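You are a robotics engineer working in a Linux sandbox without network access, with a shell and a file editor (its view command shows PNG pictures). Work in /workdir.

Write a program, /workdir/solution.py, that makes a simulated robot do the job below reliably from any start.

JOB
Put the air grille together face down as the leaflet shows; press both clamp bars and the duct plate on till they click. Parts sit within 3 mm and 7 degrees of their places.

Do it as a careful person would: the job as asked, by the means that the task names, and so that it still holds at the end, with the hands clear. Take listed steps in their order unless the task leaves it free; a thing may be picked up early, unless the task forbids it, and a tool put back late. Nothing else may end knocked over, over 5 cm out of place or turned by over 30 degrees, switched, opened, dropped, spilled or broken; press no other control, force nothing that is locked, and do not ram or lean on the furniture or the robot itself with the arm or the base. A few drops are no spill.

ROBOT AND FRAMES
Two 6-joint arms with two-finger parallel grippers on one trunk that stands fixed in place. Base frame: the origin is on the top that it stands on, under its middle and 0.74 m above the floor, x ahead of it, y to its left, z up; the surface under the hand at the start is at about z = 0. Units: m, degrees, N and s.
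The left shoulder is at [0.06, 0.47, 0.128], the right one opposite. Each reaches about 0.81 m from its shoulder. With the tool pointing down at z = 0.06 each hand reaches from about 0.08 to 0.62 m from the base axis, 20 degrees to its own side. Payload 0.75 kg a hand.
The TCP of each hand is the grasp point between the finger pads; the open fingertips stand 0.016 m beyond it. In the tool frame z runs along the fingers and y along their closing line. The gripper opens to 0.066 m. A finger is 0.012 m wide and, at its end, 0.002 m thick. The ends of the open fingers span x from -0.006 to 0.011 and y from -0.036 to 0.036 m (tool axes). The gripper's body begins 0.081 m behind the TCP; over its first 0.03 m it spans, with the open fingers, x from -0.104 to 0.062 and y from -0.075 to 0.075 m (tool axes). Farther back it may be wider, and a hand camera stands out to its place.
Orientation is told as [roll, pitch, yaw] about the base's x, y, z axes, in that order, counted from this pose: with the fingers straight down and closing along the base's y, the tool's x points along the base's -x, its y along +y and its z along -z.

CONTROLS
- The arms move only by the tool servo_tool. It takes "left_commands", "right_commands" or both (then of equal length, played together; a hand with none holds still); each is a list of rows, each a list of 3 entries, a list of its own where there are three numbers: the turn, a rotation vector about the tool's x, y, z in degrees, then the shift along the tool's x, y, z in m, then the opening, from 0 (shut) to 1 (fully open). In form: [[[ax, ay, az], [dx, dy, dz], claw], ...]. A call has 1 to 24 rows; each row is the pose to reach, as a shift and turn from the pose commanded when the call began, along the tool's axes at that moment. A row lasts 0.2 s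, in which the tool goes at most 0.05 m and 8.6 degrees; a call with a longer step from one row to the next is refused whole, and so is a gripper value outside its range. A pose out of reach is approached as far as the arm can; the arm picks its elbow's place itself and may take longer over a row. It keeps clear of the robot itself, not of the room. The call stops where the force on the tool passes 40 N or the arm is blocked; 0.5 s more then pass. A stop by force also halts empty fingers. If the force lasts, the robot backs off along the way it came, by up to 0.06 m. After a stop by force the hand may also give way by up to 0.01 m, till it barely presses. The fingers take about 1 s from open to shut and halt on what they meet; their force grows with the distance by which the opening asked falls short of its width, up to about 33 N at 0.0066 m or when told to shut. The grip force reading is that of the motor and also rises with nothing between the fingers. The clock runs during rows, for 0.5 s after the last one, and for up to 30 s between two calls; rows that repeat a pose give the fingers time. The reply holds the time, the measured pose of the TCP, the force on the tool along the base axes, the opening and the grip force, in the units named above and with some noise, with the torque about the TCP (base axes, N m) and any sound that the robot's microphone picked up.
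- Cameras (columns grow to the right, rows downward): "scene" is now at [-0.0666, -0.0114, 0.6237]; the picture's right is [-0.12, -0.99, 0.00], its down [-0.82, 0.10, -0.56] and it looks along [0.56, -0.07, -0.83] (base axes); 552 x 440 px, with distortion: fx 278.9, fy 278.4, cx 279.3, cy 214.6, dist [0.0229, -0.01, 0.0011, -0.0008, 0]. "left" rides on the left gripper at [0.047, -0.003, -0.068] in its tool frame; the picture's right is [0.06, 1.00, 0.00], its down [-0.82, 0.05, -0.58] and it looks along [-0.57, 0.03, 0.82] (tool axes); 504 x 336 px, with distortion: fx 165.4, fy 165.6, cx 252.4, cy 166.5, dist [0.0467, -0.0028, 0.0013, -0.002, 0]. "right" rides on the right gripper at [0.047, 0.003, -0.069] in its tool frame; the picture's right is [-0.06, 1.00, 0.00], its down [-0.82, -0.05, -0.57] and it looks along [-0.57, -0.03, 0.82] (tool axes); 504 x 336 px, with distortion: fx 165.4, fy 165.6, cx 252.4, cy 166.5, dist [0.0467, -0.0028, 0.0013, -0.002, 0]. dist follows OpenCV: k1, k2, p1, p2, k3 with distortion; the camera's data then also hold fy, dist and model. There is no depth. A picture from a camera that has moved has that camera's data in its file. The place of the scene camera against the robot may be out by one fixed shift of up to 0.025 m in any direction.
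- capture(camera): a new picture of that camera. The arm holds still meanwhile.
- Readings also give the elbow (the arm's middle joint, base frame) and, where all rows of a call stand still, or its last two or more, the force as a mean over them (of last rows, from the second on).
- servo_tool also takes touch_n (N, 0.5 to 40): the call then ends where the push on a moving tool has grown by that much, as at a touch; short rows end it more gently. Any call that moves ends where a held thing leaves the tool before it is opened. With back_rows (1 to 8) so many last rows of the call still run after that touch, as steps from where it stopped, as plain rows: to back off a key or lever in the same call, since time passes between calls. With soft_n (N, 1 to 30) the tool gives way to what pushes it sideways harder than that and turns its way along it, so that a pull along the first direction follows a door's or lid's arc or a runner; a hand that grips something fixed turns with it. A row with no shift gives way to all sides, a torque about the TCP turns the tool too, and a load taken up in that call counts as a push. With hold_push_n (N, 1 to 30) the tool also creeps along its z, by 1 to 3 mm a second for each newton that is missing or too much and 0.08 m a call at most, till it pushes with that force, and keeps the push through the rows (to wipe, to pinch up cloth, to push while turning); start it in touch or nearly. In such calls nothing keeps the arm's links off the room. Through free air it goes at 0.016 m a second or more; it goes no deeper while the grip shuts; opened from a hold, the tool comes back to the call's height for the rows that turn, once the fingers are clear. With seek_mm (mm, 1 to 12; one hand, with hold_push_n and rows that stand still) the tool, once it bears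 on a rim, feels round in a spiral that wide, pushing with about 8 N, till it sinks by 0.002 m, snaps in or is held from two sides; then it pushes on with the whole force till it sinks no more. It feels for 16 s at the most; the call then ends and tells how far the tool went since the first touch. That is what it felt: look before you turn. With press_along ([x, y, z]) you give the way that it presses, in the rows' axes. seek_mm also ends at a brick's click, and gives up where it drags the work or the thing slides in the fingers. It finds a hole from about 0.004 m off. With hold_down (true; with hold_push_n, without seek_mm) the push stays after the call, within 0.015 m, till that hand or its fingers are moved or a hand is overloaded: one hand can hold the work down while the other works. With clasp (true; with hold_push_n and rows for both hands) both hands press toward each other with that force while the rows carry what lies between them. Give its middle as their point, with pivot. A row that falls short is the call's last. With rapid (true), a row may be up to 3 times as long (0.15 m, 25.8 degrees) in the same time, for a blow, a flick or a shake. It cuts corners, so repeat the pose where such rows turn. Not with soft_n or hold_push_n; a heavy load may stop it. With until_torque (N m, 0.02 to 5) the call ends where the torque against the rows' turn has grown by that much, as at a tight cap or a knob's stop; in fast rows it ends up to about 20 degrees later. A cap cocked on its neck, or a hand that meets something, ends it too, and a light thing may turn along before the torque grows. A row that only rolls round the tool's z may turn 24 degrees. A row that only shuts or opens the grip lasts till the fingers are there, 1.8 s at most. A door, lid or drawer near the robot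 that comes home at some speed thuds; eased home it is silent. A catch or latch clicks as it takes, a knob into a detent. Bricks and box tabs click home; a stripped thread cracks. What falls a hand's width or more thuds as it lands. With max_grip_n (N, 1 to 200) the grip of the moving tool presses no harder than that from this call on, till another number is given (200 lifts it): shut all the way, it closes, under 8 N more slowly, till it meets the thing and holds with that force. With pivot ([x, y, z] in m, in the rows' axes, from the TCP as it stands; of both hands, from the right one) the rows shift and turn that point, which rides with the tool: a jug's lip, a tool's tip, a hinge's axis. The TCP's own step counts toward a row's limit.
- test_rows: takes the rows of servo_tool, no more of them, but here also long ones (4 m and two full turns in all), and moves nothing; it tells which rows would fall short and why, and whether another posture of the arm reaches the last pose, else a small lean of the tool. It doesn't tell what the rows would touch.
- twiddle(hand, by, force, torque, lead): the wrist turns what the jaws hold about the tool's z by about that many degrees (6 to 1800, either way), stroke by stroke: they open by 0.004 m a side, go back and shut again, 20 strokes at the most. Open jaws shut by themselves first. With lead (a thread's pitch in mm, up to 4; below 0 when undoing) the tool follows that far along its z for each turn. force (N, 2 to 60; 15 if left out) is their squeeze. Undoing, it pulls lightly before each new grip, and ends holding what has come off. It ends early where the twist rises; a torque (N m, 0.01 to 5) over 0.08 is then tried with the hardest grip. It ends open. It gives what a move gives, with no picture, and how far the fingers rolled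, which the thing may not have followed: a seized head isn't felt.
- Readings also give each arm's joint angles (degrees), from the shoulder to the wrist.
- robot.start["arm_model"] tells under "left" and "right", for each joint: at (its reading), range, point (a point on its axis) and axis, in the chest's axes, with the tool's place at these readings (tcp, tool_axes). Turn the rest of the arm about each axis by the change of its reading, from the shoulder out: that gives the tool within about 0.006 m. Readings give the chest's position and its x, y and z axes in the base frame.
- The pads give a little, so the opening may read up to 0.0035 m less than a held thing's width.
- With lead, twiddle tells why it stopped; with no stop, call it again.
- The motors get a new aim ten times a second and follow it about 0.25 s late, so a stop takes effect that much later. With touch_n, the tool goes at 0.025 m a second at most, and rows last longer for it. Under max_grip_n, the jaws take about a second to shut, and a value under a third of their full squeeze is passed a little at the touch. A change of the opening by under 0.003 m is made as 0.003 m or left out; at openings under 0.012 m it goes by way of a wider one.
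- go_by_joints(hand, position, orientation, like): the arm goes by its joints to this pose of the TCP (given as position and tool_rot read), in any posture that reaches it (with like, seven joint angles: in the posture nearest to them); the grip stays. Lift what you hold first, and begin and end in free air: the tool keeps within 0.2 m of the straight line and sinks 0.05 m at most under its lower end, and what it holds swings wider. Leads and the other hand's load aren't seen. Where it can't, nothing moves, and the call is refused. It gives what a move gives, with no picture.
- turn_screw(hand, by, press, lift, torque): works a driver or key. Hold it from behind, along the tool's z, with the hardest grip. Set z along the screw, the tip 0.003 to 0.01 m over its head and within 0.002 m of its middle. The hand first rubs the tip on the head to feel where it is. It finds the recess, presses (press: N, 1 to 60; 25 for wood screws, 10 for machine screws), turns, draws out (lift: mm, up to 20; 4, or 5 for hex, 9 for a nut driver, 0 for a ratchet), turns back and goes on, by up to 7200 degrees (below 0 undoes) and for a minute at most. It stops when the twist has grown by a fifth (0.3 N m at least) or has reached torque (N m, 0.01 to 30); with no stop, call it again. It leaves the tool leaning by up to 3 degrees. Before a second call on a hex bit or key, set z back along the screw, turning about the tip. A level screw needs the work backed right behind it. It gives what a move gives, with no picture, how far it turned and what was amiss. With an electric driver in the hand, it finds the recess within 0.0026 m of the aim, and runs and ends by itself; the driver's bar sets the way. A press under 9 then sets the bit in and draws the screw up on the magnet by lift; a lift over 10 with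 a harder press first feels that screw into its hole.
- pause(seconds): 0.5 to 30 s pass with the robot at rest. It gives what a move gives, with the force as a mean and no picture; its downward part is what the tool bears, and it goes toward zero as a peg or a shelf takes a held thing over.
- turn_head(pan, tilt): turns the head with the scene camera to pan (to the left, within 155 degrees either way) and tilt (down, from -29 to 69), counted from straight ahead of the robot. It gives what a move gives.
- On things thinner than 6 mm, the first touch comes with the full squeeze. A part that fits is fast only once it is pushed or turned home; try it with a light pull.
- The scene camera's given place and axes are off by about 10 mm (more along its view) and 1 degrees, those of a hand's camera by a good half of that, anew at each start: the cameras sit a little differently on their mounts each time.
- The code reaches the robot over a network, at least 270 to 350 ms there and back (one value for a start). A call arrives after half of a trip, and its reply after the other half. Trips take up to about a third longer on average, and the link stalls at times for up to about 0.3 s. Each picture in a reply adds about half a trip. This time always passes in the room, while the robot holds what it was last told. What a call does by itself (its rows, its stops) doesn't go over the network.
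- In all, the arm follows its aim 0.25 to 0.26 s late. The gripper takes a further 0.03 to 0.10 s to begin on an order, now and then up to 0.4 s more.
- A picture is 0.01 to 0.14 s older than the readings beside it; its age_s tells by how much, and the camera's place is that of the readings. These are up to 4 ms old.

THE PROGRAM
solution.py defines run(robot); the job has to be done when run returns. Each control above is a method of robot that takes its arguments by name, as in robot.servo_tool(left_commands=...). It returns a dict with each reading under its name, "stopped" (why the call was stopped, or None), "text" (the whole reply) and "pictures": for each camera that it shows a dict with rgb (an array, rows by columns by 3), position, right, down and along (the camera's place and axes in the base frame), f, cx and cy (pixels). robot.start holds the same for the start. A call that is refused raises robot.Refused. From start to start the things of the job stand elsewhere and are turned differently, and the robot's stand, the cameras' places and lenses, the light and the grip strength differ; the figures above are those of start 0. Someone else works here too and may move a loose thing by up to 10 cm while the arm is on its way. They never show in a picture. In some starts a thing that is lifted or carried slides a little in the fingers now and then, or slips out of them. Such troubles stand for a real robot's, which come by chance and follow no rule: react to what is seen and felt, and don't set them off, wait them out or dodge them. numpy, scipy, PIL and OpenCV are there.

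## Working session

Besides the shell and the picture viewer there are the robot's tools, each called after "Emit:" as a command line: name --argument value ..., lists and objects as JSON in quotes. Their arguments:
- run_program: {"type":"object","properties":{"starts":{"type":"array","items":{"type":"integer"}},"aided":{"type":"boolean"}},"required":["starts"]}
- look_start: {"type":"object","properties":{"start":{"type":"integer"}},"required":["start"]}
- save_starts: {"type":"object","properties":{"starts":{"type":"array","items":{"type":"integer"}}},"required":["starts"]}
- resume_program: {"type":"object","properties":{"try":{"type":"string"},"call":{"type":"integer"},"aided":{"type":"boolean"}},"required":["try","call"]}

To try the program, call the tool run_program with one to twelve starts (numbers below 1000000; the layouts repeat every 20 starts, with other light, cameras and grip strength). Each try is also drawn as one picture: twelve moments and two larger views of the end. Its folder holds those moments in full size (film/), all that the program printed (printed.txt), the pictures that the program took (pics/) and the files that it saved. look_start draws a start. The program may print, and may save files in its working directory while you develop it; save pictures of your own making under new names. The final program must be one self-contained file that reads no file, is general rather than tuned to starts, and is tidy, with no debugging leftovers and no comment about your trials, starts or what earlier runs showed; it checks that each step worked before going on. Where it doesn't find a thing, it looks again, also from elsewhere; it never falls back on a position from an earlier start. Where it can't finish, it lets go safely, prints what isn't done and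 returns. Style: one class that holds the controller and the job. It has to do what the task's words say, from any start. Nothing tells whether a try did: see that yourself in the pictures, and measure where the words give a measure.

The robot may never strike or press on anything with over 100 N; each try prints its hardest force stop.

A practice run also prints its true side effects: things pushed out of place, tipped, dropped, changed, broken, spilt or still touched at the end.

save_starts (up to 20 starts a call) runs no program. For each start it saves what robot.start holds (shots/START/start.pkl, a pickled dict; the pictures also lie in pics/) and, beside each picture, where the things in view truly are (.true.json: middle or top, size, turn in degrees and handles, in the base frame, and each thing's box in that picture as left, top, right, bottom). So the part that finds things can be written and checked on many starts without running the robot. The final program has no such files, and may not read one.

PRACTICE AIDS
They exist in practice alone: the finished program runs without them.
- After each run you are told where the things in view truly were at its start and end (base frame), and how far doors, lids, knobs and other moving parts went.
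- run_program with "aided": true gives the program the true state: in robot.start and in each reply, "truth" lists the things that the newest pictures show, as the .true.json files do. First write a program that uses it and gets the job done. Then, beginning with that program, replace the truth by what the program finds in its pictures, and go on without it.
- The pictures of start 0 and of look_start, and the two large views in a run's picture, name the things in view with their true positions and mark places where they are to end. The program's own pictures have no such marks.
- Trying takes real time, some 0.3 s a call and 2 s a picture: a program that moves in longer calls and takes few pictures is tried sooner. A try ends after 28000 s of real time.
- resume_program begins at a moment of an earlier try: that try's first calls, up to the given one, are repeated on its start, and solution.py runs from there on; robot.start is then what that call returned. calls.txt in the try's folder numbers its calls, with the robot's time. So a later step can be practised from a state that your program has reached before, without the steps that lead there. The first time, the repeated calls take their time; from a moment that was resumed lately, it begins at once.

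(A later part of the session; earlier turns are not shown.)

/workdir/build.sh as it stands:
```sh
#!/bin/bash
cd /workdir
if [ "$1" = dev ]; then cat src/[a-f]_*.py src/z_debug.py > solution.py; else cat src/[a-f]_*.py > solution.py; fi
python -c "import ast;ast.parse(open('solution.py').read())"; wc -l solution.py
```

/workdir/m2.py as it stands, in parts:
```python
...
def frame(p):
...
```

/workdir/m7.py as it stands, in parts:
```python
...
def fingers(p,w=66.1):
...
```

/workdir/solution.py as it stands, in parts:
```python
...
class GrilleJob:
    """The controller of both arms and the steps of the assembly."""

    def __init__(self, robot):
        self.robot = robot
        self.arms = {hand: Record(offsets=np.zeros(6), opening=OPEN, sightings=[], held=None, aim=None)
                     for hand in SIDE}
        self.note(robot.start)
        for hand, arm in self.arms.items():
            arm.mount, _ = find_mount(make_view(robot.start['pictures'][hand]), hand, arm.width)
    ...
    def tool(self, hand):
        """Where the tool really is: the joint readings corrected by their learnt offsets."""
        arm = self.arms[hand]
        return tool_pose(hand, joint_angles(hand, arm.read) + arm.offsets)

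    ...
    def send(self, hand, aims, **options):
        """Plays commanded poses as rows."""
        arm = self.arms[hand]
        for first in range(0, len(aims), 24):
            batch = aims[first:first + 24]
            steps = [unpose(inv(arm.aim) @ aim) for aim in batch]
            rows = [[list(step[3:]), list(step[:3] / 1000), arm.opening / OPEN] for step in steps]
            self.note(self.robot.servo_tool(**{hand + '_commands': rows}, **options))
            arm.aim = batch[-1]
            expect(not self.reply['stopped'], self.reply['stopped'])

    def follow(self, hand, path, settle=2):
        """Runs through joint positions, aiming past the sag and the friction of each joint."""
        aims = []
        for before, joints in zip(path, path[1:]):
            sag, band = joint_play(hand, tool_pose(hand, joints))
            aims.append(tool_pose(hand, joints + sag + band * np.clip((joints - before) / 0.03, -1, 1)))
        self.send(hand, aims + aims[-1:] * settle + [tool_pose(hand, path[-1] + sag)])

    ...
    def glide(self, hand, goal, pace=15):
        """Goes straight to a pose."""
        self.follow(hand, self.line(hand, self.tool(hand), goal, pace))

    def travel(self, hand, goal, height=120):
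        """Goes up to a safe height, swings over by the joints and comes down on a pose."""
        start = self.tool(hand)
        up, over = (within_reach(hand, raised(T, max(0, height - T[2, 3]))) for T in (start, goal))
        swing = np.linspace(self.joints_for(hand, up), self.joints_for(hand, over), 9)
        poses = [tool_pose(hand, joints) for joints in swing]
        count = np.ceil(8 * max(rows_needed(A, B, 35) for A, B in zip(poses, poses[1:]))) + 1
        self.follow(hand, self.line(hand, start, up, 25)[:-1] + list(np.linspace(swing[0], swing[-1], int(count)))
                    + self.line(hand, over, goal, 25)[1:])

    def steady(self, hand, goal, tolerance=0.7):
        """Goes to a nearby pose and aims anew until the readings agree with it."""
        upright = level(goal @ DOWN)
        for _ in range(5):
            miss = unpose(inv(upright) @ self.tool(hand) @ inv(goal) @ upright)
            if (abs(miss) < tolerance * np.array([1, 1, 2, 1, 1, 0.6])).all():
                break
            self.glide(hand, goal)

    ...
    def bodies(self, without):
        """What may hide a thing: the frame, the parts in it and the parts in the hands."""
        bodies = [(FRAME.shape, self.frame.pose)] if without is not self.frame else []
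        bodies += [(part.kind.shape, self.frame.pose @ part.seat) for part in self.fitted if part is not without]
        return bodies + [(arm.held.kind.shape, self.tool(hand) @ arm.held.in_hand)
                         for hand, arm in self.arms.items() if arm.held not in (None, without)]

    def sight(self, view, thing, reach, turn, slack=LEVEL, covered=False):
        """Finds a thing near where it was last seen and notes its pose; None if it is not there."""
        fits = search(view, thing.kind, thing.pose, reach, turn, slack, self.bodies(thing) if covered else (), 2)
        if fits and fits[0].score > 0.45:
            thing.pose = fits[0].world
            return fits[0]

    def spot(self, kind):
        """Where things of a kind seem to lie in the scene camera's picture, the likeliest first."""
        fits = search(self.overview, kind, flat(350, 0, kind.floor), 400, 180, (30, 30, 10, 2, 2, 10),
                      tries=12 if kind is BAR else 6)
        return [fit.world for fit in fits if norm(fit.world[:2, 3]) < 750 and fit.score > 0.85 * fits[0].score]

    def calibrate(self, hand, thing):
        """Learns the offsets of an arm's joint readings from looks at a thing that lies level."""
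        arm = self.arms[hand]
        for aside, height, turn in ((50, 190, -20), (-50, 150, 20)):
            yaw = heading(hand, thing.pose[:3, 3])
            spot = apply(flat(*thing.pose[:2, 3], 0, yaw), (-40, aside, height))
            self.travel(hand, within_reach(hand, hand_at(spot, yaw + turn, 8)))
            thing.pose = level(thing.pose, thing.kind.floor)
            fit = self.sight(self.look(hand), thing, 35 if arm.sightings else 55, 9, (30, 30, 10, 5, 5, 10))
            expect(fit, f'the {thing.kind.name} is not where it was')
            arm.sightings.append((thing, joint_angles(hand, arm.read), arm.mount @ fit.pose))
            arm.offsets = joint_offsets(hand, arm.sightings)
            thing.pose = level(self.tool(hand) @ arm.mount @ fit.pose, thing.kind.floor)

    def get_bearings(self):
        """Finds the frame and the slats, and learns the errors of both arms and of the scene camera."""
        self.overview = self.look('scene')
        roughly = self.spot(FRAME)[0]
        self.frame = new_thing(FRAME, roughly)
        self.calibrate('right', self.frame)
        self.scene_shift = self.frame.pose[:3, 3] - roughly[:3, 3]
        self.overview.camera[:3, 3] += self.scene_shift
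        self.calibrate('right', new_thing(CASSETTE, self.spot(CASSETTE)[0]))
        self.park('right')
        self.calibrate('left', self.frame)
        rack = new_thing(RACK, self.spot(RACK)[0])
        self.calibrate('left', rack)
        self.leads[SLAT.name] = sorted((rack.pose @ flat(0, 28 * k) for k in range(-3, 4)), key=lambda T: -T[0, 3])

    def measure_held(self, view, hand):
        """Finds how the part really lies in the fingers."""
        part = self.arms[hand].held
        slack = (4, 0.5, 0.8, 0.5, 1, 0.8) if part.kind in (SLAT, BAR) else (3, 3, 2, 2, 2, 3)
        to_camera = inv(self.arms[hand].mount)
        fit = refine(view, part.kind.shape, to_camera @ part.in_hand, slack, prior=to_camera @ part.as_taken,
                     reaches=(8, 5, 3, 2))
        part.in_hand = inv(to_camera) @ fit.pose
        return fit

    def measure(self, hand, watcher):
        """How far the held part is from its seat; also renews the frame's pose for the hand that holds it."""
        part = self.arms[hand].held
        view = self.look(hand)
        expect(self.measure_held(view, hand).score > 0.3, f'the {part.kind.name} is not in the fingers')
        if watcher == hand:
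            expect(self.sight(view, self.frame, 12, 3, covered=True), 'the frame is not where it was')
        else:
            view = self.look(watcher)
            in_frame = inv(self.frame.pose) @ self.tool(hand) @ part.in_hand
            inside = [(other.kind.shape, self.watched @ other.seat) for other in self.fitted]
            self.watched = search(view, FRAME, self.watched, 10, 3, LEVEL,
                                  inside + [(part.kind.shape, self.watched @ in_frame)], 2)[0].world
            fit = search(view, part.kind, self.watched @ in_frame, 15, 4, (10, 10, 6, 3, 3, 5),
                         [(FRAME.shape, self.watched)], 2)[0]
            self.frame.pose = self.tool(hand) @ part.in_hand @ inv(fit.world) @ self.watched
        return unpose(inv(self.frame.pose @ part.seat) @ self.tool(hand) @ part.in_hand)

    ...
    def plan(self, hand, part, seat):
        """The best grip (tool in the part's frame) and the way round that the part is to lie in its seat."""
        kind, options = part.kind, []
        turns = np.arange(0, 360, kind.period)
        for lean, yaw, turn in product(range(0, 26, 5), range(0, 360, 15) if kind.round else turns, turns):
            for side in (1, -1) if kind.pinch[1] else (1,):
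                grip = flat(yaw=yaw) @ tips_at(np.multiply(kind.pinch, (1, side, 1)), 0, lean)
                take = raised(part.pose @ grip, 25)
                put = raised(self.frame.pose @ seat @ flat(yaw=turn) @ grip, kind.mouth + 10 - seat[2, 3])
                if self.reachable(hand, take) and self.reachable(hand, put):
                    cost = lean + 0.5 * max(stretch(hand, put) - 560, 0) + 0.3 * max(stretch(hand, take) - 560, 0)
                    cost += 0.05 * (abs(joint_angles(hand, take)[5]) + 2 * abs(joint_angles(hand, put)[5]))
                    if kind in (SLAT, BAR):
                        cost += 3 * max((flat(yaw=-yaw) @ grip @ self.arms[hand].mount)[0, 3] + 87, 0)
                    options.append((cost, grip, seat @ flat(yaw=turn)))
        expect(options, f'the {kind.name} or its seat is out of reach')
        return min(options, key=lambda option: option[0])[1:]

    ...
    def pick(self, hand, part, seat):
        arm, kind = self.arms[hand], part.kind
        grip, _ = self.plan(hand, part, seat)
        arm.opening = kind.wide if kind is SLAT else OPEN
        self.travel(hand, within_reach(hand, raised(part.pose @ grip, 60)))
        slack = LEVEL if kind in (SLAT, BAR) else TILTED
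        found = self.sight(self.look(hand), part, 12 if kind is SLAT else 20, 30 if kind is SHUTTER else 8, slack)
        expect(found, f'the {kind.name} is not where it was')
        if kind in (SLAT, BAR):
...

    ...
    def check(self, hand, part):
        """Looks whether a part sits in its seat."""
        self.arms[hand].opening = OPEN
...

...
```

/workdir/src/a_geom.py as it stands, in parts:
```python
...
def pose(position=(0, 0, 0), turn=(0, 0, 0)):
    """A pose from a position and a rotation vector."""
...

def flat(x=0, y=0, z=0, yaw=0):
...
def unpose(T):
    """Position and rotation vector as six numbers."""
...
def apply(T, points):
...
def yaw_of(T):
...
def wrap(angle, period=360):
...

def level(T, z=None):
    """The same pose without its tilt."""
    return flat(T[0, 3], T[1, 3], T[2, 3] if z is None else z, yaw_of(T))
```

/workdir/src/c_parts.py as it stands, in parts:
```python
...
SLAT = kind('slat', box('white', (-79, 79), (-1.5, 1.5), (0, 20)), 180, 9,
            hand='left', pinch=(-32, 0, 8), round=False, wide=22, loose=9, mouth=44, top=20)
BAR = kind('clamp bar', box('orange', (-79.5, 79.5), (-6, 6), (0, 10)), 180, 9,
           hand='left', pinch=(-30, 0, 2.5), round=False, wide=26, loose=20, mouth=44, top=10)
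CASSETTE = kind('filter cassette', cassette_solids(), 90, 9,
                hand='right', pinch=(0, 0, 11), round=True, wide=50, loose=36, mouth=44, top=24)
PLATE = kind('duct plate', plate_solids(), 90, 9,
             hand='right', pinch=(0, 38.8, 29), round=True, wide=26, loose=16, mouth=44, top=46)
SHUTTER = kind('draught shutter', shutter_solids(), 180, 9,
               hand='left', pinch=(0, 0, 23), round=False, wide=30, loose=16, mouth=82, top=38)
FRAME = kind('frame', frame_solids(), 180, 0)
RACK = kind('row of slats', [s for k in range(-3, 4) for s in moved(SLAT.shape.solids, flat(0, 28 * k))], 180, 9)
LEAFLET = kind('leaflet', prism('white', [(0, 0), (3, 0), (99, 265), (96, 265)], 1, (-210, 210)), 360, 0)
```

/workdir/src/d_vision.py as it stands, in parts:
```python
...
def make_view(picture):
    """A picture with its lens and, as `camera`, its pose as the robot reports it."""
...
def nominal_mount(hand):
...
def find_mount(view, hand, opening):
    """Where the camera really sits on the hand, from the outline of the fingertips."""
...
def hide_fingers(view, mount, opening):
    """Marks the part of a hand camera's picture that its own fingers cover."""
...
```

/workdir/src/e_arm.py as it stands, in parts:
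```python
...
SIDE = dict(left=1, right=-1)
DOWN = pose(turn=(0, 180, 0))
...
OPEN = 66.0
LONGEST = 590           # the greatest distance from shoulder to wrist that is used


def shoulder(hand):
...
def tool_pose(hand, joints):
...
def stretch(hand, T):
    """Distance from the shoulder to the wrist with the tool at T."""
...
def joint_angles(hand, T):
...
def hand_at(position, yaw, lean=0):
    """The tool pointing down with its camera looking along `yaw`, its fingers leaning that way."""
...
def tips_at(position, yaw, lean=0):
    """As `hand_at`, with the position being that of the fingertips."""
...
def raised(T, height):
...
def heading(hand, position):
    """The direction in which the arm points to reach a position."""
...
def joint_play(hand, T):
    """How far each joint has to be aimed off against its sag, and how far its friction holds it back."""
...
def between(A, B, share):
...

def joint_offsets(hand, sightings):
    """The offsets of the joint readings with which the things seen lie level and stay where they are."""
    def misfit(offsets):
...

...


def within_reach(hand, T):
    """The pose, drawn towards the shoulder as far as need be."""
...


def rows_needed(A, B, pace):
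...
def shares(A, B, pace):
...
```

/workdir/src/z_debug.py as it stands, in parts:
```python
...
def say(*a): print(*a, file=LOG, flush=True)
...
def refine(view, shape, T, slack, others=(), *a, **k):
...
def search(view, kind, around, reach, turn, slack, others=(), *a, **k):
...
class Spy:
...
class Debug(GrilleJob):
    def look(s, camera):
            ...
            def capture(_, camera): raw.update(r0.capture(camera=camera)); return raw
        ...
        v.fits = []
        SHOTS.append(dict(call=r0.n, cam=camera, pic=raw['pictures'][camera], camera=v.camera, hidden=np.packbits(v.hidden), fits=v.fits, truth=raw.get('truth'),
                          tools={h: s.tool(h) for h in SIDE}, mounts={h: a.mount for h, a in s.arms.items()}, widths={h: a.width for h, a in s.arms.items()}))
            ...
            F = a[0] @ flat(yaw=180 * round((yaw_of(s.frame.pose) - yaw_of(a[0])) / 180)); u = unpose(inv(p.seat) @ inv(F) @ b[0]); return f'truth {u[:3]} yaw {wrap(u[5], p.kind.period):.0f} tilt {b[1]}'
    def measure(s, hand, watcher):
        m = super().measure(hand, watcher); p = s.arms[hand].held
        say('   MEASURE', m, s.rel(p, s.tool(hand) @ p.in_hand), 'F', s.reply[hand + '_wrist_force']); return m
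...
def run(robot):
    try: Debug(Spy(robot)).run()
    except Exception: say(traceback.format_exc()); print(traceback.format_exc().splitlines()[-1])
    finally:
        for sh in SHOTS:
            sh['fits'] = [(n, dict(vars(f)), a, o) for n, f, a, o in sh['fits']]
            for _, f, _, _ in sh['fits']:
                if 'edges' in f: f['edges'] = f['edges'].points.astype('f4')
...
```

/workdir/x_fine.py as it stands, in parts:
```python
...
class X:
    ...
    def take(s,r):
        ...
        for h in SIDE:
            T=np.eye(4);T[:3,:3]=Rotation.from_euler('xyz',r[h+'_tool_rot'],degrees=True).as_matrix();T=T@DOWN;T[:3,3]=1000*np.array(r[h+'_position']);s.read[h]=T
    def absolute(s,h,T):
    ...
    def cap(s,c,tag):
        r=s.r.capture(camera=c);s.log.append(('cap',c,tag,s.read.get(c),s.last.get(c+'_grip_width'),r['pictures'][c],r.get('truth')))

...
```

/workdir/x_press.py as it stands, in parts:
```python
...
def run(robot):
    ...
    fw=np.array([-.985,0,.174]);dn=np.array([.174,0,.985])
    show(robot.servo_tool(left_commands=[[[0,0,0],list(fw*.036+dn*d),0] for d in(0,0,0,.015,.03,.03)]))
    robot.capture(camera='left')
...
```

```bash
cd /workdir && cp -r src src_v1 && python - <<'E'
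import re
p='src/e_arm.py';s=open(p).read()
a=s.index('\ndef joint_offsets');b=s.index('def within_reach')
s=s[:a]+'''def joint_offsets(sightings):
    """The offsets of both arms' joint readings with which the things seen lie level and stay where they are."""
    def misfit(offsets):
        terms, earlier = [offsets / np.tile((1.3, 1, 1, 4, 4, 4), 2)], {}
        offsets = dict(zip(SIDE, offsets.reshape(2, 6)))
        for hand, thing, joints, in_tool in sightings:
            T = tool_pose(hand, joints + offsets[hand]) @ in_tool
            terms.append([(T[2, 3] - thing.kind.floor) / 1.5, *np.degrees(T[:2, 2]) / 0.35])
            before, seen_by = earlier.get(id(thing), (T, hand))
            step = unpose(inv(before) @ T)
            terms.append(np.array([*step[:2], wrap(step[5], thing.kind.period) / 0.4]) / (1 if hand == seen_by else 2))
            earlier[id(thing)] = T, hand
        return np.concatenate(terms)

    rough = least_squares(misfit, np.zeros(12), loss='soft_l1').x
    return dict(zip(SIDE, least_squares(misfit, rough, loss='cauchy', f_scale=2).x.reshape(2, 6)))


def crowding(T, other=None):
    """How far a hand at T comes too near to the trunk, to what stands behind the work, or to another hand."""
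    balls = apply(T, HAND_BALLS)
    trunk = 110 - norm(balls[:, :2], axis=1).min()
    ahead = (balls[:, 0] + 45 - 0.35 * balls[:, 2]).max() - max(T[0, 3], 440)
    beside = 0 if other is None else 115 - norm(balls[:, None] - apply(other, HAND_BALLS), axis=2).min()
    return max(trunk, 0) + max(beside, 0) + 0.3 * max(ahead, 0)


'''+s[b:]
s=s.replace('''wrist that is used
''','''wrist that is used
HAND_BALLS = np.array([(-62, 0, -120), (10, -35, -120), (10, 35, -120), (45, 0, -95), (0, 0, -200), (0, 0, -45)])
''')
open(p,'w').write(s)
p='src/c_parts.py';s=open(p).read()
s=s.replace("hand='left', ","").replace("hand='right', ","")
s=s[:s.index('LEAFLET =')]
open(p,'w').write(s)
p='src/a_geom.py';s=open(p).read()
s=s.replace("\n\n\n\ndef level","\n\n\ndef level")
open(p,'w').write(s)
E
cat > src/f_job.py <<'E'


# ---------------------------------------------------------------- the job

STEPS = ([(SLAT, flat(0, y, 4)) for y in range(-60, 61, 20)] + [(BAR, flat(x, 0, 24, 90)) for x in (-50, 50)]
         + [(CASSETTE, flat(z=34)), (PLATE, flat(z=36)), (SHUTTER, flat(z=59.5))])
OTHER = dict(left='right', right='left')
PARKING = dict(left=hand_at((250, 400, 210), -20), right=hand_at((250, -400, 210), 20))
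# How far off an expected pose may be, along and about the thing's own axes.
LEVEL, TILTED, ROUGH = (10, 10, 4, 0.5, 0.5, 5), (10, 10, 6, 8, 8, 5), (30, 30, 10, 5, 5, 10)


class Trouble(Exception):
    """A step did not work out."""


def expect(condition, trouble):
    if not condition:
        raise Trouble(trouble)


def new_thing(kind, T):
    return Record(identity=object(), kind=kind, pose=T)


def side_of(T):
    return 'left' if T[1, 3] > 0 else 'right'


class GrilleJob:
    """The controller of both arms and the steps of the assembly."""

    def __init__(self, robot):
        self.robot = robot
        self.arms = {hand: Record(offsets=np.zeros(6), opening=OPEN, held=None, aim=None) for hand in SIDE}
        self.note(robot.start)
        for hand, arm in self.arms.items():
            arm.mount, _ = find_mount(make_view(robot.start['pictures'][hand]), hand, arm.width)
        self.frame = None
        self.scene_shift = np.zeros(3)
        self.sightings = []
        self.leads = {}
        self.fitted = []

    # ------------------------------------------------------------ moving

    def note(self, reply):
        self.reply = reply
        for hand, arm in self.arms.items():
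            turn = Rotation.from_euler('xyz', reply[hand + '_tool_rot'], degrees=True).as_rotvec(degrees=True)
            arm.read = pose(1000 * np.array(reply[hand + '_position']), turn) @ DOWN
            arm.width = 1000 * reply[hand + '_grip_width']

    def tool(self, hand):
        """Where the tool really is: the joint readings corrected by their learnt offsets."""
        arm = self.arms[hand]
        return tool_pose(hand, joint_angles(hand, arm.read) + arm.offsets)

    def joints_for(self, hand, T):
        return joint_angles(hand, T) - self.arms[hand].offsets

    def reachable(self, hand, T):
        joints = self.joints_for(hand, T)
        return (stretch(hand, T) < 604 and stretch(hand, tool_pose(hand, joints)) < LONGEST
                and joints[2] < 168 and abs(joints[4]) < 120 and abs(joints[5]) < 165)

    def take_hold(self, hand):
        """Commands an arm in free air to stay where it is, which makes the commanded pose known."""
        arm = self.arms[hand]
        arm.aim = tool_pose(hand, joint_angles(hand, arm.read) + joint_play(hand, arm.read)[0])
        turn = Rotation.from_matrix((arm.aim @ DOWN)[:3, :3]).as_euler('xyz', degrees=True)
        self.note(self.robot.go_by_joints(hand=hand, position=list(arm.aim[:3, 3] / 1000), orientation=list(turn)))

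    def send(self, hand, aims, **options):
        """Plays commanded poses as rows."""
        arm = self.arms[hand]
        for first in range(0, len(aims), 24):
            batch = aims[first:first + 24]
            steps = [unpose(inv(arm.aim) @ aim) for aim in batch]
            rows = [[list(step[3:]), list(step[:3] / 1000), arm.opening / OPEN] for step in steps]
            self.note(self.robot.servo_tool(**{hand + '_commands': rows}, **options))
            arm.aim = batch[-1]
            expect(not self.reply['stopped'], self.reply['stopped'])

    def follow(self, hand, path, settle=2):
        """Runs through joint positions, aiming past the sag and the friction of each joint."""
        aims = []
        for before, joints in zip(path, path[1:]):
            sag, band = joint_play(hand, tool_pose(hand, joints))
            aims.append(tool_pose(hand, joints + sag + band * np.clip((joints - before) / 0.03, -1, 1)))
        self.send(hand, aims + aims[-1:] * settle + [tool_pose(hand, path[-1] + sag)])

    def line(self, hand, start, goal, pace):
        return [self.joints_for(hand, between(start, goal, share)) for share in shares(start, goal, pace)]

    def glide(self, hand, goal, pace=15):
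        """Goes straight to a pose."""
        self.follow(hand, self.line(hand, self.tool(hand), goal, pace))

    def rise(self, hand, height):
        self.glide(hand, within_reach(hand, raised(self.tool(hand), height)))

    def travel(self, hand, goal, height=120):
        """Goes up to a safe height, swings over by the joints and comes down on a pose."""
        start = self.tool(hand)
        up, over = (within_reach(hand, raised(T, max(0, height - T[2, 3]))) for T in (start, goal))
        swing = np.linspace(self.joints_for(hand, up), self.joints_for(hand, over), 9)
        poses = [tool_pose(hand, joints) for joints in swing]
        count = np.ceil(8 * max(rows_needed(A, B, 35) for A, B in zip(poses, poses[1:]))) + 1
        self.follow(hand, self.line(hand, start, up, 25)[:-1] + list(np.linspace(swing[0], swing[-1], int(count)))
                    + self.line(hand, over, goal, 25)[1:])

    def steady(self, hand, goal, tolerance=0.7):
        """Goes to a nearby pose and aims anew until the readings agree with it."""
        upright = level(goal @ DOWN)
        for _ in range(5):
            miss = unpose(inv(upright) @ self.tool(hand) @ inv(goal) @ upright)
            if (abs(miss) < tolerance * np.array([1, 1, 2, 1, 1, 0.6])).all():
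                break
            self.glide(hand, goal)

    def grip(self, hand, opening):
        arm = self.arms[hand]
        arm.opening = opening
        self.send(hand, [arm.aim] * 3)

    def press(self, hand):
        """Pushes straight down, harder and harder, and eases off again; tells whether a click was heard."""
        still, down = [self.arms[hand].aim] * 12, list(-self.tool(hand)[2, :3])
        for force in (10, 14, 18, 22, 26, 30, 30):
            self.send(hand, still, hold_push_n=force, press_along=down)
            if clicked := 'heard: snap' in self.reply['text']:
                break
        self.send(hand, still, hold_push_n=2, press_along=down)
        return clicked

    def lift_off(self, hand, height=45):
        """Rises from a press or a stop, after which the commanded pose is not known."""
        arm = self.arms[hand]
        goal = within_reach(hand, raised(self.tool(hand), height))
        for _ in range(3):
            arm.aim = tool_pose(hand, joint_angles(hand, arm.read))
            if goal[2, 3] - self.tool(hand)[2, 3] > 15:
                self.glide(hand, goal)
        self.take_hold(hand)

    def park(self, hand):
        if norm(self.tool(hand)[:3, 3] - PARKING[hand][:3, 3]) > 30:
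            self.travel(hand, PARKING[hand], 160)

    # ------------------------------------------------------------ seeing

    def look(self, camera):
        view = make_view(self.robot.capture(camera=camera)['pictures'][camera])
        if camera in SIDE:
            arm = self.arms[camera]
            hide_fingers(view, arm.mount, arm.width + (1 if arm.held else 0))
            view.camera = self.tool(camera) @ arm.mount
        else:
            view.camera[:3, 3] += self.scene_shift
        return view

    def bodies(self, without):
        """What may hide a thing: the frame, the parts in it and the parts in the hands."""
        bodies = [(FRAME.shape, self.frame.pose)] if without is not self.frame else []
        bodies += [(part.kind.shape, self.frame.pose @ part.seat) for part in self.fitted if part is not without]
        return bodies + [(arm.held.kind.shape, self.tool(hand) @ arm.held.in_hand)
                         for hand, arm in self.arms.items() if arm.held not in (None, without)]

    def sight(self, view, thing, reach, turn, slack=LEVEL, covered=False, least=0.5):
        """Finds a thing near where it was last seen and notes its pose; None if it is not there."""
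        fits = search(view, thing.kind, thing.pose, reach, turn, slack, self.bodies(thing) if covered else (),
                      2 if reach < 30 else 5)
        if fits and fits[0].score > least:
            thing.pose = fits[0].world
            return fits[0]

    def sight_work(self, view, reach=12, turn=3):
        """Renews the pose of the frame or, once the plate covers it, of the plate."""
        plate = next((part for part in self.fitted if part.kind is PLATE), None)
        if plate:
            plate.pose = self.frame.pose @ plate.seat
        expect(self.sight(view, plate or self.frame, reach, turn, covered=True, least=0.35),
               'the frame is not where it was')
        if plate:
            self.frame.pose = plate.pose @ inv(plate.seat)

    def spot(self, kind):
        """Where things of a kind seem to lie in the scene camera's picture, the likeliest first."""
        fits = search(self.overview, kind, flat(350, 0, kind.floor), 400, 180, (30, 30, 10, 2, 2, 10),
                      tries=12 if kind is BAR else 6)
        return [fit.world for fit in fits if norm(fit.world[:2, 3]) < 750 and fit.score > 0.85 * fits[0].score]

    def hover(self, hand, T, height, aside=0, turn=0):
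        """Looks down on a place."""
        yaw = heading(hand, T[:3, 3])
        spot = apply(flat(*T[:2, 3], 0, yaw), (-40, aside, height))
        self.travel(hand, within_reach(hand, hand_at(spot, yaw + turn, 8)))
        return self.look(hand)

    def calibrate(self, hand, thing):
        """Learns the offsets of the joint readings from looks at a thing that lies level."""
        arm = self.arms[hand]
        for stand, reach in (((190, 50, -20), 55), ((150, -50, 20), 35)):
            view = self.hover(hand, thing.pose, *stand)
            thing.pose = level(thing.pose, thing.kind.floor)
            fit = self.sight(view, thing, reach, 9, ROUGH)
            expect(fit, f'the {thing.kind.name} is not where it was')
            self.sightings.append((hand, thing, joint_angles(hand, arm.read), arm.mount @ fit.pose))
            for side, offsets in joint_offsets(self.sightings).items():
                self.arms[side].offsets = offsets
            thing.pose = level(self.tool(hand) @ arm.mount @ fit.pose, thing.kind.floor)

    def get_bearings(self):
        """Finds the frame and the slats, and learns the errors of both arms and of the scene camera."""
        self.overview = self.look('scene')
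        roughly = self.spot(FRAME)[0]
        self.frame = new_thing(FRAME, roughly)
        cassette, rack = (new_thing(kind, self.spot(kind)[0]) for kind in (CASSETTE, RACK))
        self.calibrate('right', self.frame)
        cassette.pose = pose(self.frame.pose[:3, 3] - roughly[:3, 3]) @ cassette.pose
        self.calibrate('right', cassette)
        self.park('right')
        self.calibrate('left', self.frame)
        self.scene_shift = self.frame.pose[:3, 3] - roughly[:3, 3]
        self.overview.camera[:3, 3] += self.scene_shift
        rack.pose = pose(self.scene_shift) @ rack.pose
        self.calibrate('left', rack)
        self.leads[SLAT.name] = sorted((rack.pose @ flat(0, 28 * k) for k in range(-3, 4)), key=lambda T: T[0, 3])

    def measure_held(self, view, hand):
        """Finds how the part really lies in the fingers."""
        part = self.arms[hand].held
        slack = (4, 0.5, 0.8, 0.5, 1, 0.8) if part.kind in (SLAT, BAR) else (3, 3, 2, 2, 2, 3)
        to_camera = inv(self.arms[hand].mount)
        fit = refine(view, part.kind.shape, to_camera @ part.in_hand, slack, prior=to_camera @ part.as_taken,
                     reaches=(8, 5, 3, 2))
        part.in_hand = inv(to_camera) @ fit.pose
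        return fit

    def measure(self, hand):
        """How far the held part is from its seat; also renews the frame's pose for the hand that holds it."""
        part = self.arms[hand].held
        view = self.look(hand)
        expect(self.measure_held(view, hand).score > 0.3, f'the {part.kind.name} is not in the fingers')
        if part.kind not in (CASSETTE, PLATE):
            self.sight_work(view)
        else:
            view = self.look(OTHER[hand])
            in_frame = inv(self.frame.pose) @ self.tool(hand) @ part.in_hand
            inside = [(other.kind.shape, self.watched @ other.seat) for other in self.fitted]
            self.watched = search(view, FRAME, self.watched, 10, 3, LEVEL,
                                  inside + [(part.kind.shape, self.watched @ in_frame)], 2)[0].world
            fit = search(view, part.kind, self.watched @ in_frame, 15, 4, (10, 10, 6, 3, 3, 5),
                         [(FRAME.shape, self.watched)], 2)[0]
            self.frame.pose = self.tool(hand) @ part.in_hand @ inv(fit.world) @ self.watched
        return unpose(inv(self.frame.pose @ part.seat) @ self.tool(hand) @ part.in_hand)

    # ------------------------------------------------------------ planning

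    def grips(self, kind):
        """The ways to hold a part (tool in the part's frame), each with how awkward it is."""
        for lean, yaw in product(range(0, 26, 5), range(0, 360, 15 if kind.round else kind.period)):
            for side in (1, -1) if kind.pinch[1] else (1,):
                grip = tips_at(np.multiply(kind.pinch, (1, side, 1)), 0, lean)
                end_unseen = max((grip @ nominal_mount('left'))[0, 3] + 87, 0) if kind in (SLAT, BAR) else 0
                yield lean + 3 * end_unseen, flat(yaw=yaw) @ grip

    def strain(self, hand, T, other=None):
        """How awkward a pose is for an arm; infinite if it is out of reach."""
        if stretch(hand, T) > 604 or not self.reachable(hand, T):
            return np.inf
        return 0.4 * max(stretch(hand, T) - 560, 0) + 0.07 * abs(joint_angles(hand, T)[5]) + crowding(T, other)

    def plan(self, hand, part, seat):
        """The best grip and the way round that the part is to lie in its seat."""
        kind, options = part.kind, []
        watcher = self.lookout(OTHER[hand]) if kind in (CASSETTE, PLATE) else None
        for cost, grip in self.grips(kind):
            cost += self.strain(hand, raised(part.pose @ grip, 25))
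            for turn in range(0, 360, kind.period) if cost < np.inf else ():
                put = raised(self.frame.pose @ seat @ flat(yaw=turn) @ grip, kind.mouth + 10 - seat[2, 3])
                options.append((cost + self.strain(hand, put, watcher), grip, seat @ flat(yaw=turn)))
        cost, grip, seat = min(options, key=lambda option: option[0], default=(np.inf, None, None))
        expect(cost < np.inf, f'the {kind.name} or its seat is out of reach')
        return grip, seat

    def lookout(self, hand):
        """The pose from which a hand's camera sees the frame over a corner."""
        centre = self.frame.pose[:3, 3]
        yaw = heading(hand, centre)
        yaw += np.clip(wrap(yaw_of(self.frame.pose) + 45 - yaw, 90), -25, 25)
        return hand_at(apply(flat(*centre[:2], 0, yaw), (-165, 0, 135)), yaw, 35)

    # ------------------------------------------------------------ handling a part

    def find(self, kind, seat):
        """A loose part of this kind, seen by the hand that is to take it."""
        slack = LEVEL if kind in (SLAT, BAR) else TILTED
        for _ in range(3):
            if not self.leads.get(kind.name):
                self.leads[kind.name] = self.spot(kind)
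            part = new_thing(kind, level(self.leads[kind.name].pop(0), kind.floor))
            hand = side_of(part.pose)
            if kind in (CASSETTE, PLATE):
                self.watch(OTHER[hand])
            else:
                self.park(OTHER[hand])
            grip, _ = self.plan(hand, part, seat)
            self.arms[hand].opening = kind.wide if kind is SLAT else OPEN
            self.travel(hand, within_reach(hand, raised(part.pose @ grip, 60)))
            if self.sight(self.look(hand), part, 12 if kind is SLAT else 20, 90 if kind is SHUTTER else 8, slack,
                          least=0.72 if kind in (SLAT, BAR) else 0.5):
                return hand, part
            if kind is not SLAT and self.sight(self.hover(hand, part.pose, 190), part, 120, 180, slack):
                return hand, part
        raise Trouble(f'no {kind.name} was found')

    def pick(self, hand, part, seat):
        arm, kind = self.arms[hand], part.kind
        slack = LEVEL if kind in (SLAT, BAR) else TILTED
        if kind in (SLAT, BAR):
            part.pose = level(part.pose)
        grip, part.seat = self.plan(hand, part, seat)
        clear = kind.top - kind.pinch[2] + 6
        arm.opening = max(kind.wide, 40) if kind.round else kind.wide
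        self.travel(hand, raised(part.pose @ grip, clear), min(self.tool(hand)[2, 3] - 10, 120))
        expect(self.sight(self.look(hand), part, 6, 2, slack), f'the {kind.name} is not where it was')
        arm.opening = kind.wide
        self.steady(hand, raised(part.pose @ grip, clear), 1.5)
        self.steady(hand, part.pose @ grip, 1)
        part.in_hand = inv(self.tool(hand)) @ part.pose
        self.grip(hand, 0)
        pinch = grip @ pose((3, 0, 16))
        miss = unpose(inv(pinch) @ grip @ part.in_hand @ pinch)
        part.in_hand = inv(grip) @ pinch @ pose(miss[:3] * (1, 0, 1), miss[3:] * (0, 1, 0)) @ inv(pinch)
        arm.held, part.as_taken = part, part.in_hand
        self.rise(hand, 30)

    def watch(self, hand):
        self.arms[hand].opening = OPEN
        self.travel(hand, self.lookout(hand), 150)
        self.sight_work(self.look(hand), 20, 6)
        self.watched = self.frame.pose

    def place(self, hand, part):
        arm, kind = self.arms[hand], part.kind
        depth = part.seat[2, 3]

        def above(height):
            return self.frame.pose @ raised(part.seat, height - depth) @ inv(part.in_hand)

        self.travel(hand, within_reach(hand, above(kind.mouth + 18)), above(kind.mouth + 25)[2, 3])
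        self.measure(hand)
        for _ in range(4):
            self.steady(hand, above(kind.mouth + 4))
            miss = self.measure(hand)
            if abs(miss[:2]).max() < 0.9 and abs(miss[5]) < (2 if kind is SHUTTER else 0.6):
                break
        self.glide(hand, above(kind.mouth - 3), 4)
        self.measure(hand)
        if kind is SLAT:
            self.steady(hand, above(19))
        self.glide(hand, above(depth + (kind is BAR)), 5)
        self.measure(hand)
        if kind is BAR:
            self.grip(hand, kind.loose)
            part.in_hand = part.in_hand @ flat(20 * np.sign(inv(part.in_hand)[0, 3]))
            self.steady(hand, above(depth + 1), 1)
            self.grip(hand, 0)
        clicked = kind in (BAR, PLATE) and self.press(hand)
        self.grip(hand, kind.loose)
        arm.held = None
        if kind in (BAR, PLATE):
            self.lift_off(hand)
            expect(clicked, f'the {kind.name} did not click')
        else:
            self.rise(hand, 45)

    def check(self, hand, part):
        """Looks whether a part sits in its seat."""
        self.arms[hand].opening = OPEN
        self.glide(hand, within_reach(hand, self.tool(hand) @ pose((-10, 0, 0))))
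        view = self.look(hand)
        self.fitted.append(part)
        self.sight_work(view)
        part.pose = self.frame.pose @ part.seat
        slack = (0.7, 0.7, 5, 1, 3, 0.5) if part.kind in (SLAT, BAR) else (5, 5, 5, 3, 3, 5)
        self.sight(view, part, 3, 0, slack, covered=True, least=0.3)
        return unpose(inv(self.frame.pose @ part.seat) @ part.pose)

    def run(self):
        for hand in SIDE:
            self.take_hold(hand)
            self.park(hand)
        self.get_bearings()
        for kind, seat in STEPS:
            hand, part = self.find(kind, seat)
            self.pick(hand, part, seat)
            self.place(hand, part)
            self.check(hand, part)
        for hand in SIDE:
            self.park(hand)


def run(robot):
    GrilleJob(robot).run()
E
python - <<'E'
p='/workdir/src/z_debug.py';s=open(p).read()
s=s.replace("def measure(s, hand, watcher):\n        m = super().measure(hand, watcher)","def measure(s, hand):\n        m = super().measure(hand)")
s=s.replace("except Exception: say(traceback.format_exc()); print(traceback.format_exc().splitlines()[-1])","""except Exception:
        say(traceback.format_exc()); print(traceback.format_exc().splitlines()[-1][:200])
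        try:
            for c in ('left', 'right', 'scene'): job.look(c)
        except Exception: pass""").replace("try: Debug(Spy(robot)).run()","try: job = Debug(Spy(robot)); job.run()")
open(p,'w').write(s)
E
./build.sh dev
```

```text
1062 solution.py
```

Emit:
run_program --starts '[0,1,3,7,9,10,17,18]' --aided true

```text
start 0: the program ran to its end; ended at 606 s after 314 calls; force stops 0; side effects: none; picture: runs/015_start0/film.png
truly, at the start (base frame, m): grille frame middle [0.335, 0.02, 0.022], turned -84.0 degrees; grille slat middle [0.225, 0.27, 0.019], turned -90.0 degrees; grille slat middle [0.253, 0.27, 0.019], turned -90.0 degrees; grille slat middle [0.281, 0.27, 0.019], turned -90.0 degrees; grille slat middle [0.309, 0.27, 0.019], turned -90.0 degrees; grille slat middle [0.337, 0.27, 0.019], turned -90.0 degrees; grille slat middle [0.365, 0.27, 0.019], turned -90.0 degrees; grille slat middle [0.393, 0.27, 0.019], turned -90.0 degrees; filter cassette middle [0.237, -0.291, 0.021], turned 123.0 degrees; draught shutter middle [0.537, 0.302, 0.028], turned -70.0 degrees; clamp bar middle [0.427, 0.27, 0.014], turned 0.0 degrees; clamp bar middle [0.459, 0.27, 0.014], turned 0.0 degrees; duct plate middle [0.485, -0.225, 0.032], turned -90.0 degrees; grille slat board middle [0.38, 0.27, 0.009], turned -90.0 degrees; grille filter board middle [0.39, -0.225, 0.005], turned -90.0 degrees; air grille leaflet middle [0.676, 0.02, 0.133], turned -90.0 degrees
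truly, at the end (base frame, m): grille frame middle [0.34, 0.013, 0.022], turned -84.0 degrees; filter cassette middle [0.341, 0.012, 0.046], turned 96.0 degrees; draught shutter middle [0.538, 0.302, 0.028], turned -70.0 degrees; duct plate middle [0.49, -0.225, 0.032], turned -89.0 degrees; grille filter board middle [0.39, -0.225, 0.005], turned -90.0 degrees; grille slat board middle [0.381, 0.27, 0.009], turned -90.0 degrees; air grille leaflet middle [0.676, 0.02, 0.133], turned -90.0 degrees
<run_path>.Trouble: stopped in row 5 (right hand): the held thing left the tool; the commanded pose is now the measured one

start 1: the program ran to its end; ended at 601 s after 326 calls; force stops 0; side effects: ag bar1 is still touched; picture: runs/015_start1/film.png
truly, at the start (base frame, m): grille frame middle [0.37, 0.02, 0.022], turned 2.0 degrees; grille slat middle [0.219, 0.288, 0.019], turned -95.0 degrees; grille slat middle [0.247, 0.285, 0.019], turned -95.0 degrees; grille slat middle [0.275, 0.283, 0.019], turned -95.0 degrees; grille slat middle [0.303, 0.28, 0.019], turned -95.0 degrees; grille slat middle [0.331, 0.278, 0.019], turned -95.0 degrees; grille slat middle [0.359, 0.276, 0.019], turned -95.0 degrees; grille slat middle [0.387, 0.273, 0.019], turned -95.0 degrees; filter cassette middle [0.25, -0.293, 0.021], turned -179.0 degrees; draught shutter middle [0.523, 0.301, 0.028], turned 2.0 degrees; clamp bar middle [0.42, 0.27, 0.014], turned -5.0 degrees; clamp bar middle [0.468, 0.136, 0.005], turned -95.0 degrees; duct plate middle [0.485, -0.225, 0.032], turned -90.0 degrees; grille filter board middle [0.39, -0.225, 0.005], turned -90.0 degrees; grille slat board middle [0.374, 0.274, 0.009], turned -95.0 degrees; air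 grille leaflet middle [0.676, 0.02, 0.133], turned -90.0 degrees
truly, at the end (base frame, m): grille frame middle [0.371, 0.017, 0.022], turned 3.0 degrees; grille slat middle [0.374, -0.043, 0.014], turned 3.0 degrees; grille slat middle [0.373, -0.023, 0.014], turned 3.0 degrees; grille slat middle [0.372, -0.003, 0.014], turned 3.0 degrees; grille slat middle [0.37, 0.017, 0.014], turned 3.0 degrees; grille slat middle [0.369, 0.037, 0.014], turned 3.0 degrees; grille slat middle [0.368, 0.057, 0.014], turned 3.0 degrees; grille slat middle [0.368, 0.077, 0.014], turned 3.0 degrees; filter cassette middle [0.25, -0.293, 0.021], turned -179.0 degrees; draught shutter middle [0.522, 0.301, 0.028], turned 2.0 degrees; clamp bar middle [0.321, 0.014, 0.029], turned 3.0 degrees; clamp bar middle [0.426, 0.02, 0.041], turned -176.0 degrees; duct plate middle [0.485, -0.225, 0.032], turned -90.0 degrees; grille slat board middle [0.373, 0.274, 0.009], turned -95.0 degrees; air grille leaflet middle [0.676, 0.02, 0.133], turned -90.0 degrees; grille filter board middle [0.39, -0.225, 0.005], turned -90.0 degrees
<run_path>.Trouble: the frame is not where it was

start 3: the program ran to its end; ended at 843 s after 436 calls; force stops 0; side effects: none; picture: runs/015_start3/film.png
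truly, at the start (base frame, m): grille frame middle [0.295, 0.017, 0.022], turned 2.0 degrees; grille slat middle [0.225, 0.27, 0.019], turned -90.0 degrees; grille slat middle [0.253, 0.27, 0.019], turned -90.0 degrees; grille slat middle [0.281, 0.27, 0.019], turned -90.0 degrees; grille slat middle [0.309, 0.27, 0.019], turned -90.0 degrees; grille slat middle [0.337, 0.27, 0.019], turned -90.0 degrees; grille slat middle [0.365, 0.27, 0.019], turned -90.0 degrees; grille slat middle [0.393, 0.27, 0.019], turned -90.0 degrees; filter cassette middle [0.227, -0.236, 0.021], turned -75.0 degrees; draught shutter middle [0.569, 0.324, 0.026], turned 94.0 degrees; clamp bar middle [0.427, 0.27, 0.014], turned 0.0 degrees; clamp bar middle [0.459, 0.27, 0.014], turned 0.0 degrees; duct plate middle [0.487, -0.222, 0.032], turned -90.0 degrees; grille slat board middle [0.38, 0.27, 0.009], turned -90.0 degrees; grille filter board middle [0.392, -0.221, 0.005], turned -90.0 degrees; air grille leaflet middle [0.679, 0.023, 0.133], turned -90.0 degrees
truly, at the end (base frame, m): grille frame middle [0.299, 0.01, 0.022], turned 3.0 degrees; filter cassette middle [0.299, 0.009, 0.046], turned -87.0 degrees; draught shutter middle [0.303, 0.01, 0.097], turned -176.0 degrees; duct plate middle [0.299, 0.01, 0.059], turned -87.0 degrees; grille slat board middle [0.381, 0.27, 0.009], turned -90.0 degrees; grille filter board middle [0.392, -0.221, 0.005], turned -90.0 degrees

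start 7: the program ran to its end; ended at 740 s after 379 calls; force stops 0; side effects: none; picture: runs/015_start7/film.png
truly, at the start (base frame, m): grille frame middle [0.312, 0.051, 0.022], turned -100.0 degrees; grille slat middle [0.225, 0.32, 0.019], turned -90.0 degrees; grille slat middle [0.253, 0.32, 0.019], turned -90.0 degrees; grille slat middle [0.281, 0.32, 0.019], turned -90.0 degrees; grille slat middle [0.309, 0.32, 0.019], turned -90.0 degrees; grille slat middle [0.337, 0.32, 0.019], turned -90.0 degrees; grille slat middle [0.365, 0.32, 0.019], turned -90.0 degrees; grille slat middle [0.393, 0.32, 0.019], turned -90.0 degrees; filter cassette middle [0.269, -0.188, 0.021], turned -100.0 degrees; draught shutter middle [0.571, 0.345, 0.026], turned 129.0 degrees; clamp bar middle [0.427, 0.32, 0.014], turned 0.0 degrees; clamp bar middle [0.459, 0.32, 0.014], turned 0.0 degrees; duct plate middle [0.494, -0.206, 0.032], turned -89.0 degrees; grille filter board middle [0.399, -0.208, 0.005], turned -89.0 degrees; grille slat board middle [0.38, 0.32, 0.009], turned -90.0 degrees; air grille leaflet middle [0.681, 0.042, 0.133], turned -89.0 degrees
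truly, at the end (base frame, m): grille frame middle [0.315, 0.045, 0.022], turned -100.0 degrees; filter cassette middle [0.316, 0.044, 0.046], turned -100.0 degrees; draught shutter middle [0.308, -0.014, 0.084], turned 74.0 degrees; duct plate middle [0.315, 0.045, 0.059], turned -10.0 degrees; grille slat board middle [0.379, 0.32, 0.009], turned -90.0 degrees; grille filter board middle [0.399, -0.208, 0.005], turned -89.0 degrees

start 9: the program ran to its end; ended at 694 s after 360 calls; force stops 0; side effects: none; picture: runs/015_start9/film.png
truly, at the start (base frame, m): grille frame middle [0.217, 0.023, 0.022], turned -91.0 degrees; grille slat middle [0.113, 0.258, 0.019], turned -85.0 degrees; grille slat middle [0.141, 0.26, 0.019], turned -85.0 degrees; grille slat middle [0.169, 0.263, 0.019], turned -85.0 degrees; grille slat middle [0.197, 0.265, 0.019], turned -85.0 degrees; grille slat middle [0.225, 0.268, 0.019], turned -85.0 degrees; grille slat middle [0.253, 0.27, 0.019], turned -85.0 degrees; grille slat middle [0.281, 0.272, 0.019], turned -85.0 degrees; filter cassette middle [0.14, -0.187, 0.021], turned 171.0 degrees; draught shutter middle [0.429, 0.351, 0.028], turned -89.0 degrees; clamp bar middle [0.315, 0.275, 0.014], turned 5.0 degrees; clamp bar middle [0.422, 0.2, 0.014], turned 161.0 degrees; duct plate middle [0.356, -0.321, 0.032], turned -96.0 degrees; air grille leaflet middle [0.576, 0.02, 0.133], turned -90.0 degrees; grille slat board middle [0.268, 0.271, 0.009], turned -85.0 degrees; grille filter board middle [0.29, -0.225, 0.005], turned -90.0 degrees
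truly, at the end (base frame, m): grille frame middle [0.219, 0.023, 0.022], turned -91.0 degrees; draught shutter middle [0.219, 0.027, 0.081], turned -97.0 degrees; duct plate middle [0.219, 0.023, 0.059], turned -91.0 degrees; grille slat board middle [0.268, 0.271, 0.009], turned -85.0 degrees; grille filter board middle [0.29, -0.225, 0.005], turned -90.0 degrees

start 10: the program ran to its end; ended at 467 s after 251 calls; force stops 0; side effects: ag slat6 is still touched; picture: runs/015_start10/film.png
truly, at the start (base frame, m): grille frame middle [0.289, -0.035, 0.022], turned -94.0 degrees; grille slat middle [0.175, 0.22, 0.019], turned -90.0 degrees; grille slat middle [0.203, 0.22, 0.019], turned -90.0 degrees; grille slat middle [0.231, 0.22, 0.019], turned -90.0 degrees; grille slat middle [0.259, 0.22, 0.019], turned -90.0 degrees; grille slat middle [0.287, 0.22, 0.019], turned -90.0 degrees; grille slat middle [0.315, 0.22, 0.019], turned -90.0 degrees; grille slat middle [0.343, 0.22, 0.019], turned -90.0 degrees; filter cassette middle [0.18, -0.299, 0.021], turned 139.0 degrees; draught shutter middle [0.475, 0.28, 0.028], turned -14.0 degrees; clamp bar middle [0.375, 0.176, 0.014], turned 179.0 degrees; clamp bar middle [0.452, 0.121, 0.014], turned -14.0 degrees; duct plate middle [0.434, -0.285, 0.032], turned -91.0 degrees; grille slat board middle [0.33, 0.22, 0.009], turned -90.0 degrees; air grille leaflet middle [0.628, -0.043, 0.133], turned -91.0 degrees; grille filter board middle [0.338, -0.284, 0.005], turned -91.0 degrees
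truly, at the end (base frame, m): grille frame middle [0.29, -0.032, 0.022], turned -94.0 degrees; grille slat middle [0.35, -0.036, 0.014], turned -93.0 degrees; grille slat middle [0.33, -0.034, 0.014], turned -94.0 degrees; grille slat middle [0.309, -0.032, 0.014], turned -94.0 degrees; grille slat middle [0.29, -0.032, 0.014], turned -94.0 degrees; grille slat middle [0.27, -0.03, 0.014], turned -94.0 degrees; grille slat middle [0.25, -0.03, 0.014], turned -94.0 degrees; grille slat middle [0.23, -0.028, 0.016], turned -94.0 degrees; filter cassette middle [0.18, -0.299, 0.021], turned 139.0 degrees; draught shutter middle [0.475, 0.28, 0.028], turned -14.0 degrees; clamp bar middle [0.452, 0.121, 0.014], turned -14.0 degrees; duct plate middle [0.434, -0.285, 0.032], turned -91.0 degrees; grille slat board middle [0.33, 0.22, 0.009], turned -90.0 degrees; grille filter board middle [0.338, -0.284, 0.005], turned -91.0 degrees; air grille leaflet middle [0.628, -0.043, 0.133], turned -91.0 degrees
<run_path>.Trouble: the frame is not where it was

start 17: the program ran to its end; ended at 555 s after 280 calls; force stops 0; side effects: none; picture: runs/015_start17/film.png
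truly, at the start (base frame, m): grille frame middle [0.336, 0.116, 0.022], turned -82.0 degrees; grille slat middle [0.218, 0.37, 0.019], turned -88.0 degrees; grille slat middle [0.246, 0.371, 0.019], turned -88.0 degrees; grille slat middle [0.274, 0.372, 0.019], turned -88.0 degrees; grille slat middle [0.302, 0.373, 0.019], turned -88.0 degrees; grille slat middle [0.33, 0.374, 0.019], turned -88.0 degrees; grille slat middle [0.358, 0.375, 0.019], turned -88.0 degrees; grille slat middle [0.386, 0.376, 0.019], turned -88.0 degrees; filter cassette middle [0.221, -0.214, 0.021], turned 90.0 degrees; draught shutter middle [0.51, 0.38, 0.028], turned -88.0 degrees; clamp bar middle [0.42, 0.377, 0.014], turned 2.0 degrees; clamp bar middle [0.452, 0.378, 0.014], turned 2.0 degrees; duct plate middle [0.485, -0.147, 0.032], turned -90.0 degrees; grille slat board middle [0.373, 0.375, 0.009], turned -88.0 degrees; grille filter board middle [0.39, -0.147, 0.005], turned -90.0 degrees
truly, at the end (base frame, m): grille frame middle [0.344, 0.105, 0.022], turned -80.0 degrees; grille slat middle [0.285, 0.095, 0.014], turned -80.0 degrees; grille slat middle [0.304, 0.099, 0.014], turned -80.0 degrees; grille slat middle [0.324, 0.101, 0.014], turned -80.0 degrees; grille slat middle [0.344, 0.106, 0.014], turned -80.0 degrees; grille slat middle [0.363, 0.109, 0.014], turned -80.0 degrees; grille slat middle [0.383, 0.112, 0.014], turned -80.0 degrees; grille slat middle [0.403, 0.115, 0.014], turned -80.0 degrees; filter cassette middle [0.221, -0.214, 0.021], turned 90.0 degrees; draught shutter middle [0.511, 0.38, 0.028], turned -88.0 degrees; clamp bar middle [0.336, 0.154, 0.029], turned 100.0 degrees; clamp bar middle [0.352, 0.056, 0.03], turned 100.0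 degrees; duct plate middle [0.485, -0.147, 0.032], turned -90.0 degrees; grille filter board middle [0.39, -0.147, 0.005], turned -90.0 degrees; grille slat board middle [0.374, 0.375, 0.009], turned -88.0 degrees; air grille leaflet middle [0.677, 0.098, 0.133], turned -90.0 degrees
<run_path>.Trouble: the clamp bar did not click

start 18: the program ran to its end; ended at 459 s after 239 calls; force stops 0; side effects: ag bar1 is still touched; picture: runs/015_start18/film.png
truly, at the start (base frame, m): grille frame middle [0.329, -0.045, 0.022], turned -98.0 degrees; grille slat middle [0.225, 0.22, 0.019], turned -90.0 degrees; grille slat middle [0.253, 0.22, 0.019], turned -90.0 degrees; grille slat middle [0.281, 0.22, 0.019], turned -90.0 degrees; grille slat middle [0.309, 0.22, 0.019], turned -90.0 degrees; grille slat middle [0.337, 0.22, 0.019], turned -90.0 degrees; grille slat middle [0.365, 0.22, 0.019], turned -90.0 degrees; grille slat middle [0.393, 0.22, 0.019], turned -90.0 degrees; filter cassette middle [0.292, -0.297, 0.021], turned -90.0 degrees; draught shutter middle [0.524, 0.186, 0.028], turned -5.0 degrees; clamp bar middle [0.427, 0.22, 0.014], turned 0.0 degrees; clamp bar middle [0.459, 0.22, 0.014], turned 0.0 degrees; duct plate middle [0.487, -0.297, 0.032], turned -90.0 degrees; grille slat board middle [0.38, 0.22, 0.009], turned -90.0 degrees; grille filter board middle [0.392, -0.297, 0.005], turned -90.0 degrees; air grille leaflet middle [0.677, -0.051, 0.133], turned -90.0 degrees
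truly, at the end (base frame, m): grille frame middle [0.328, -0.04, 0.022], turned -98.0 degrees; grille slat middle [0.387, -0.048, 0.014], turned -98.0 degrees; grille slat middle [0.368, -0.045, 0.014], turned -98.0 degrees; grille slat middle [0.348, -0.043, 0.014], turned -98.0 degrees; grille slat middle [0.328, -0.039, 0.014], turned -98.0 degrees; grille slat middle [0.308, -0.038, 0.014], turned -98.0 degrees; grille slat middle [0.289, -0.035, 0.014], turned -98.0 degrees; grille slat middle [0.269, -0.032, 0.014], turned -98.0 degrees; filter cassette middle [0.292, -0.297, 0.021], turned -90.0 degrees; draught shutter middle [0.524, 0.186, 0.028], turned -5.0 degrees; clamp bar middle [0.427, 0.22, 0.014], turned 0.0 degrees; clamp bar middle [0.327, -0.092, 0.045], turned 83.0 degrees; duct plate middle [0.487, -0.297, 0.032], turned -90.0 degrees; grille filter board middle [0.392, -0.297, 0.005], turned -90.0 degrees; grille slat board middle [0.38, 0.22, 0.009], turned -90.0 degrees; air grille leaflet middle [0.677, -0.051, 0.133], turned -90.0 degrees
<run_path>.Trouble: the frame is not where it was
```

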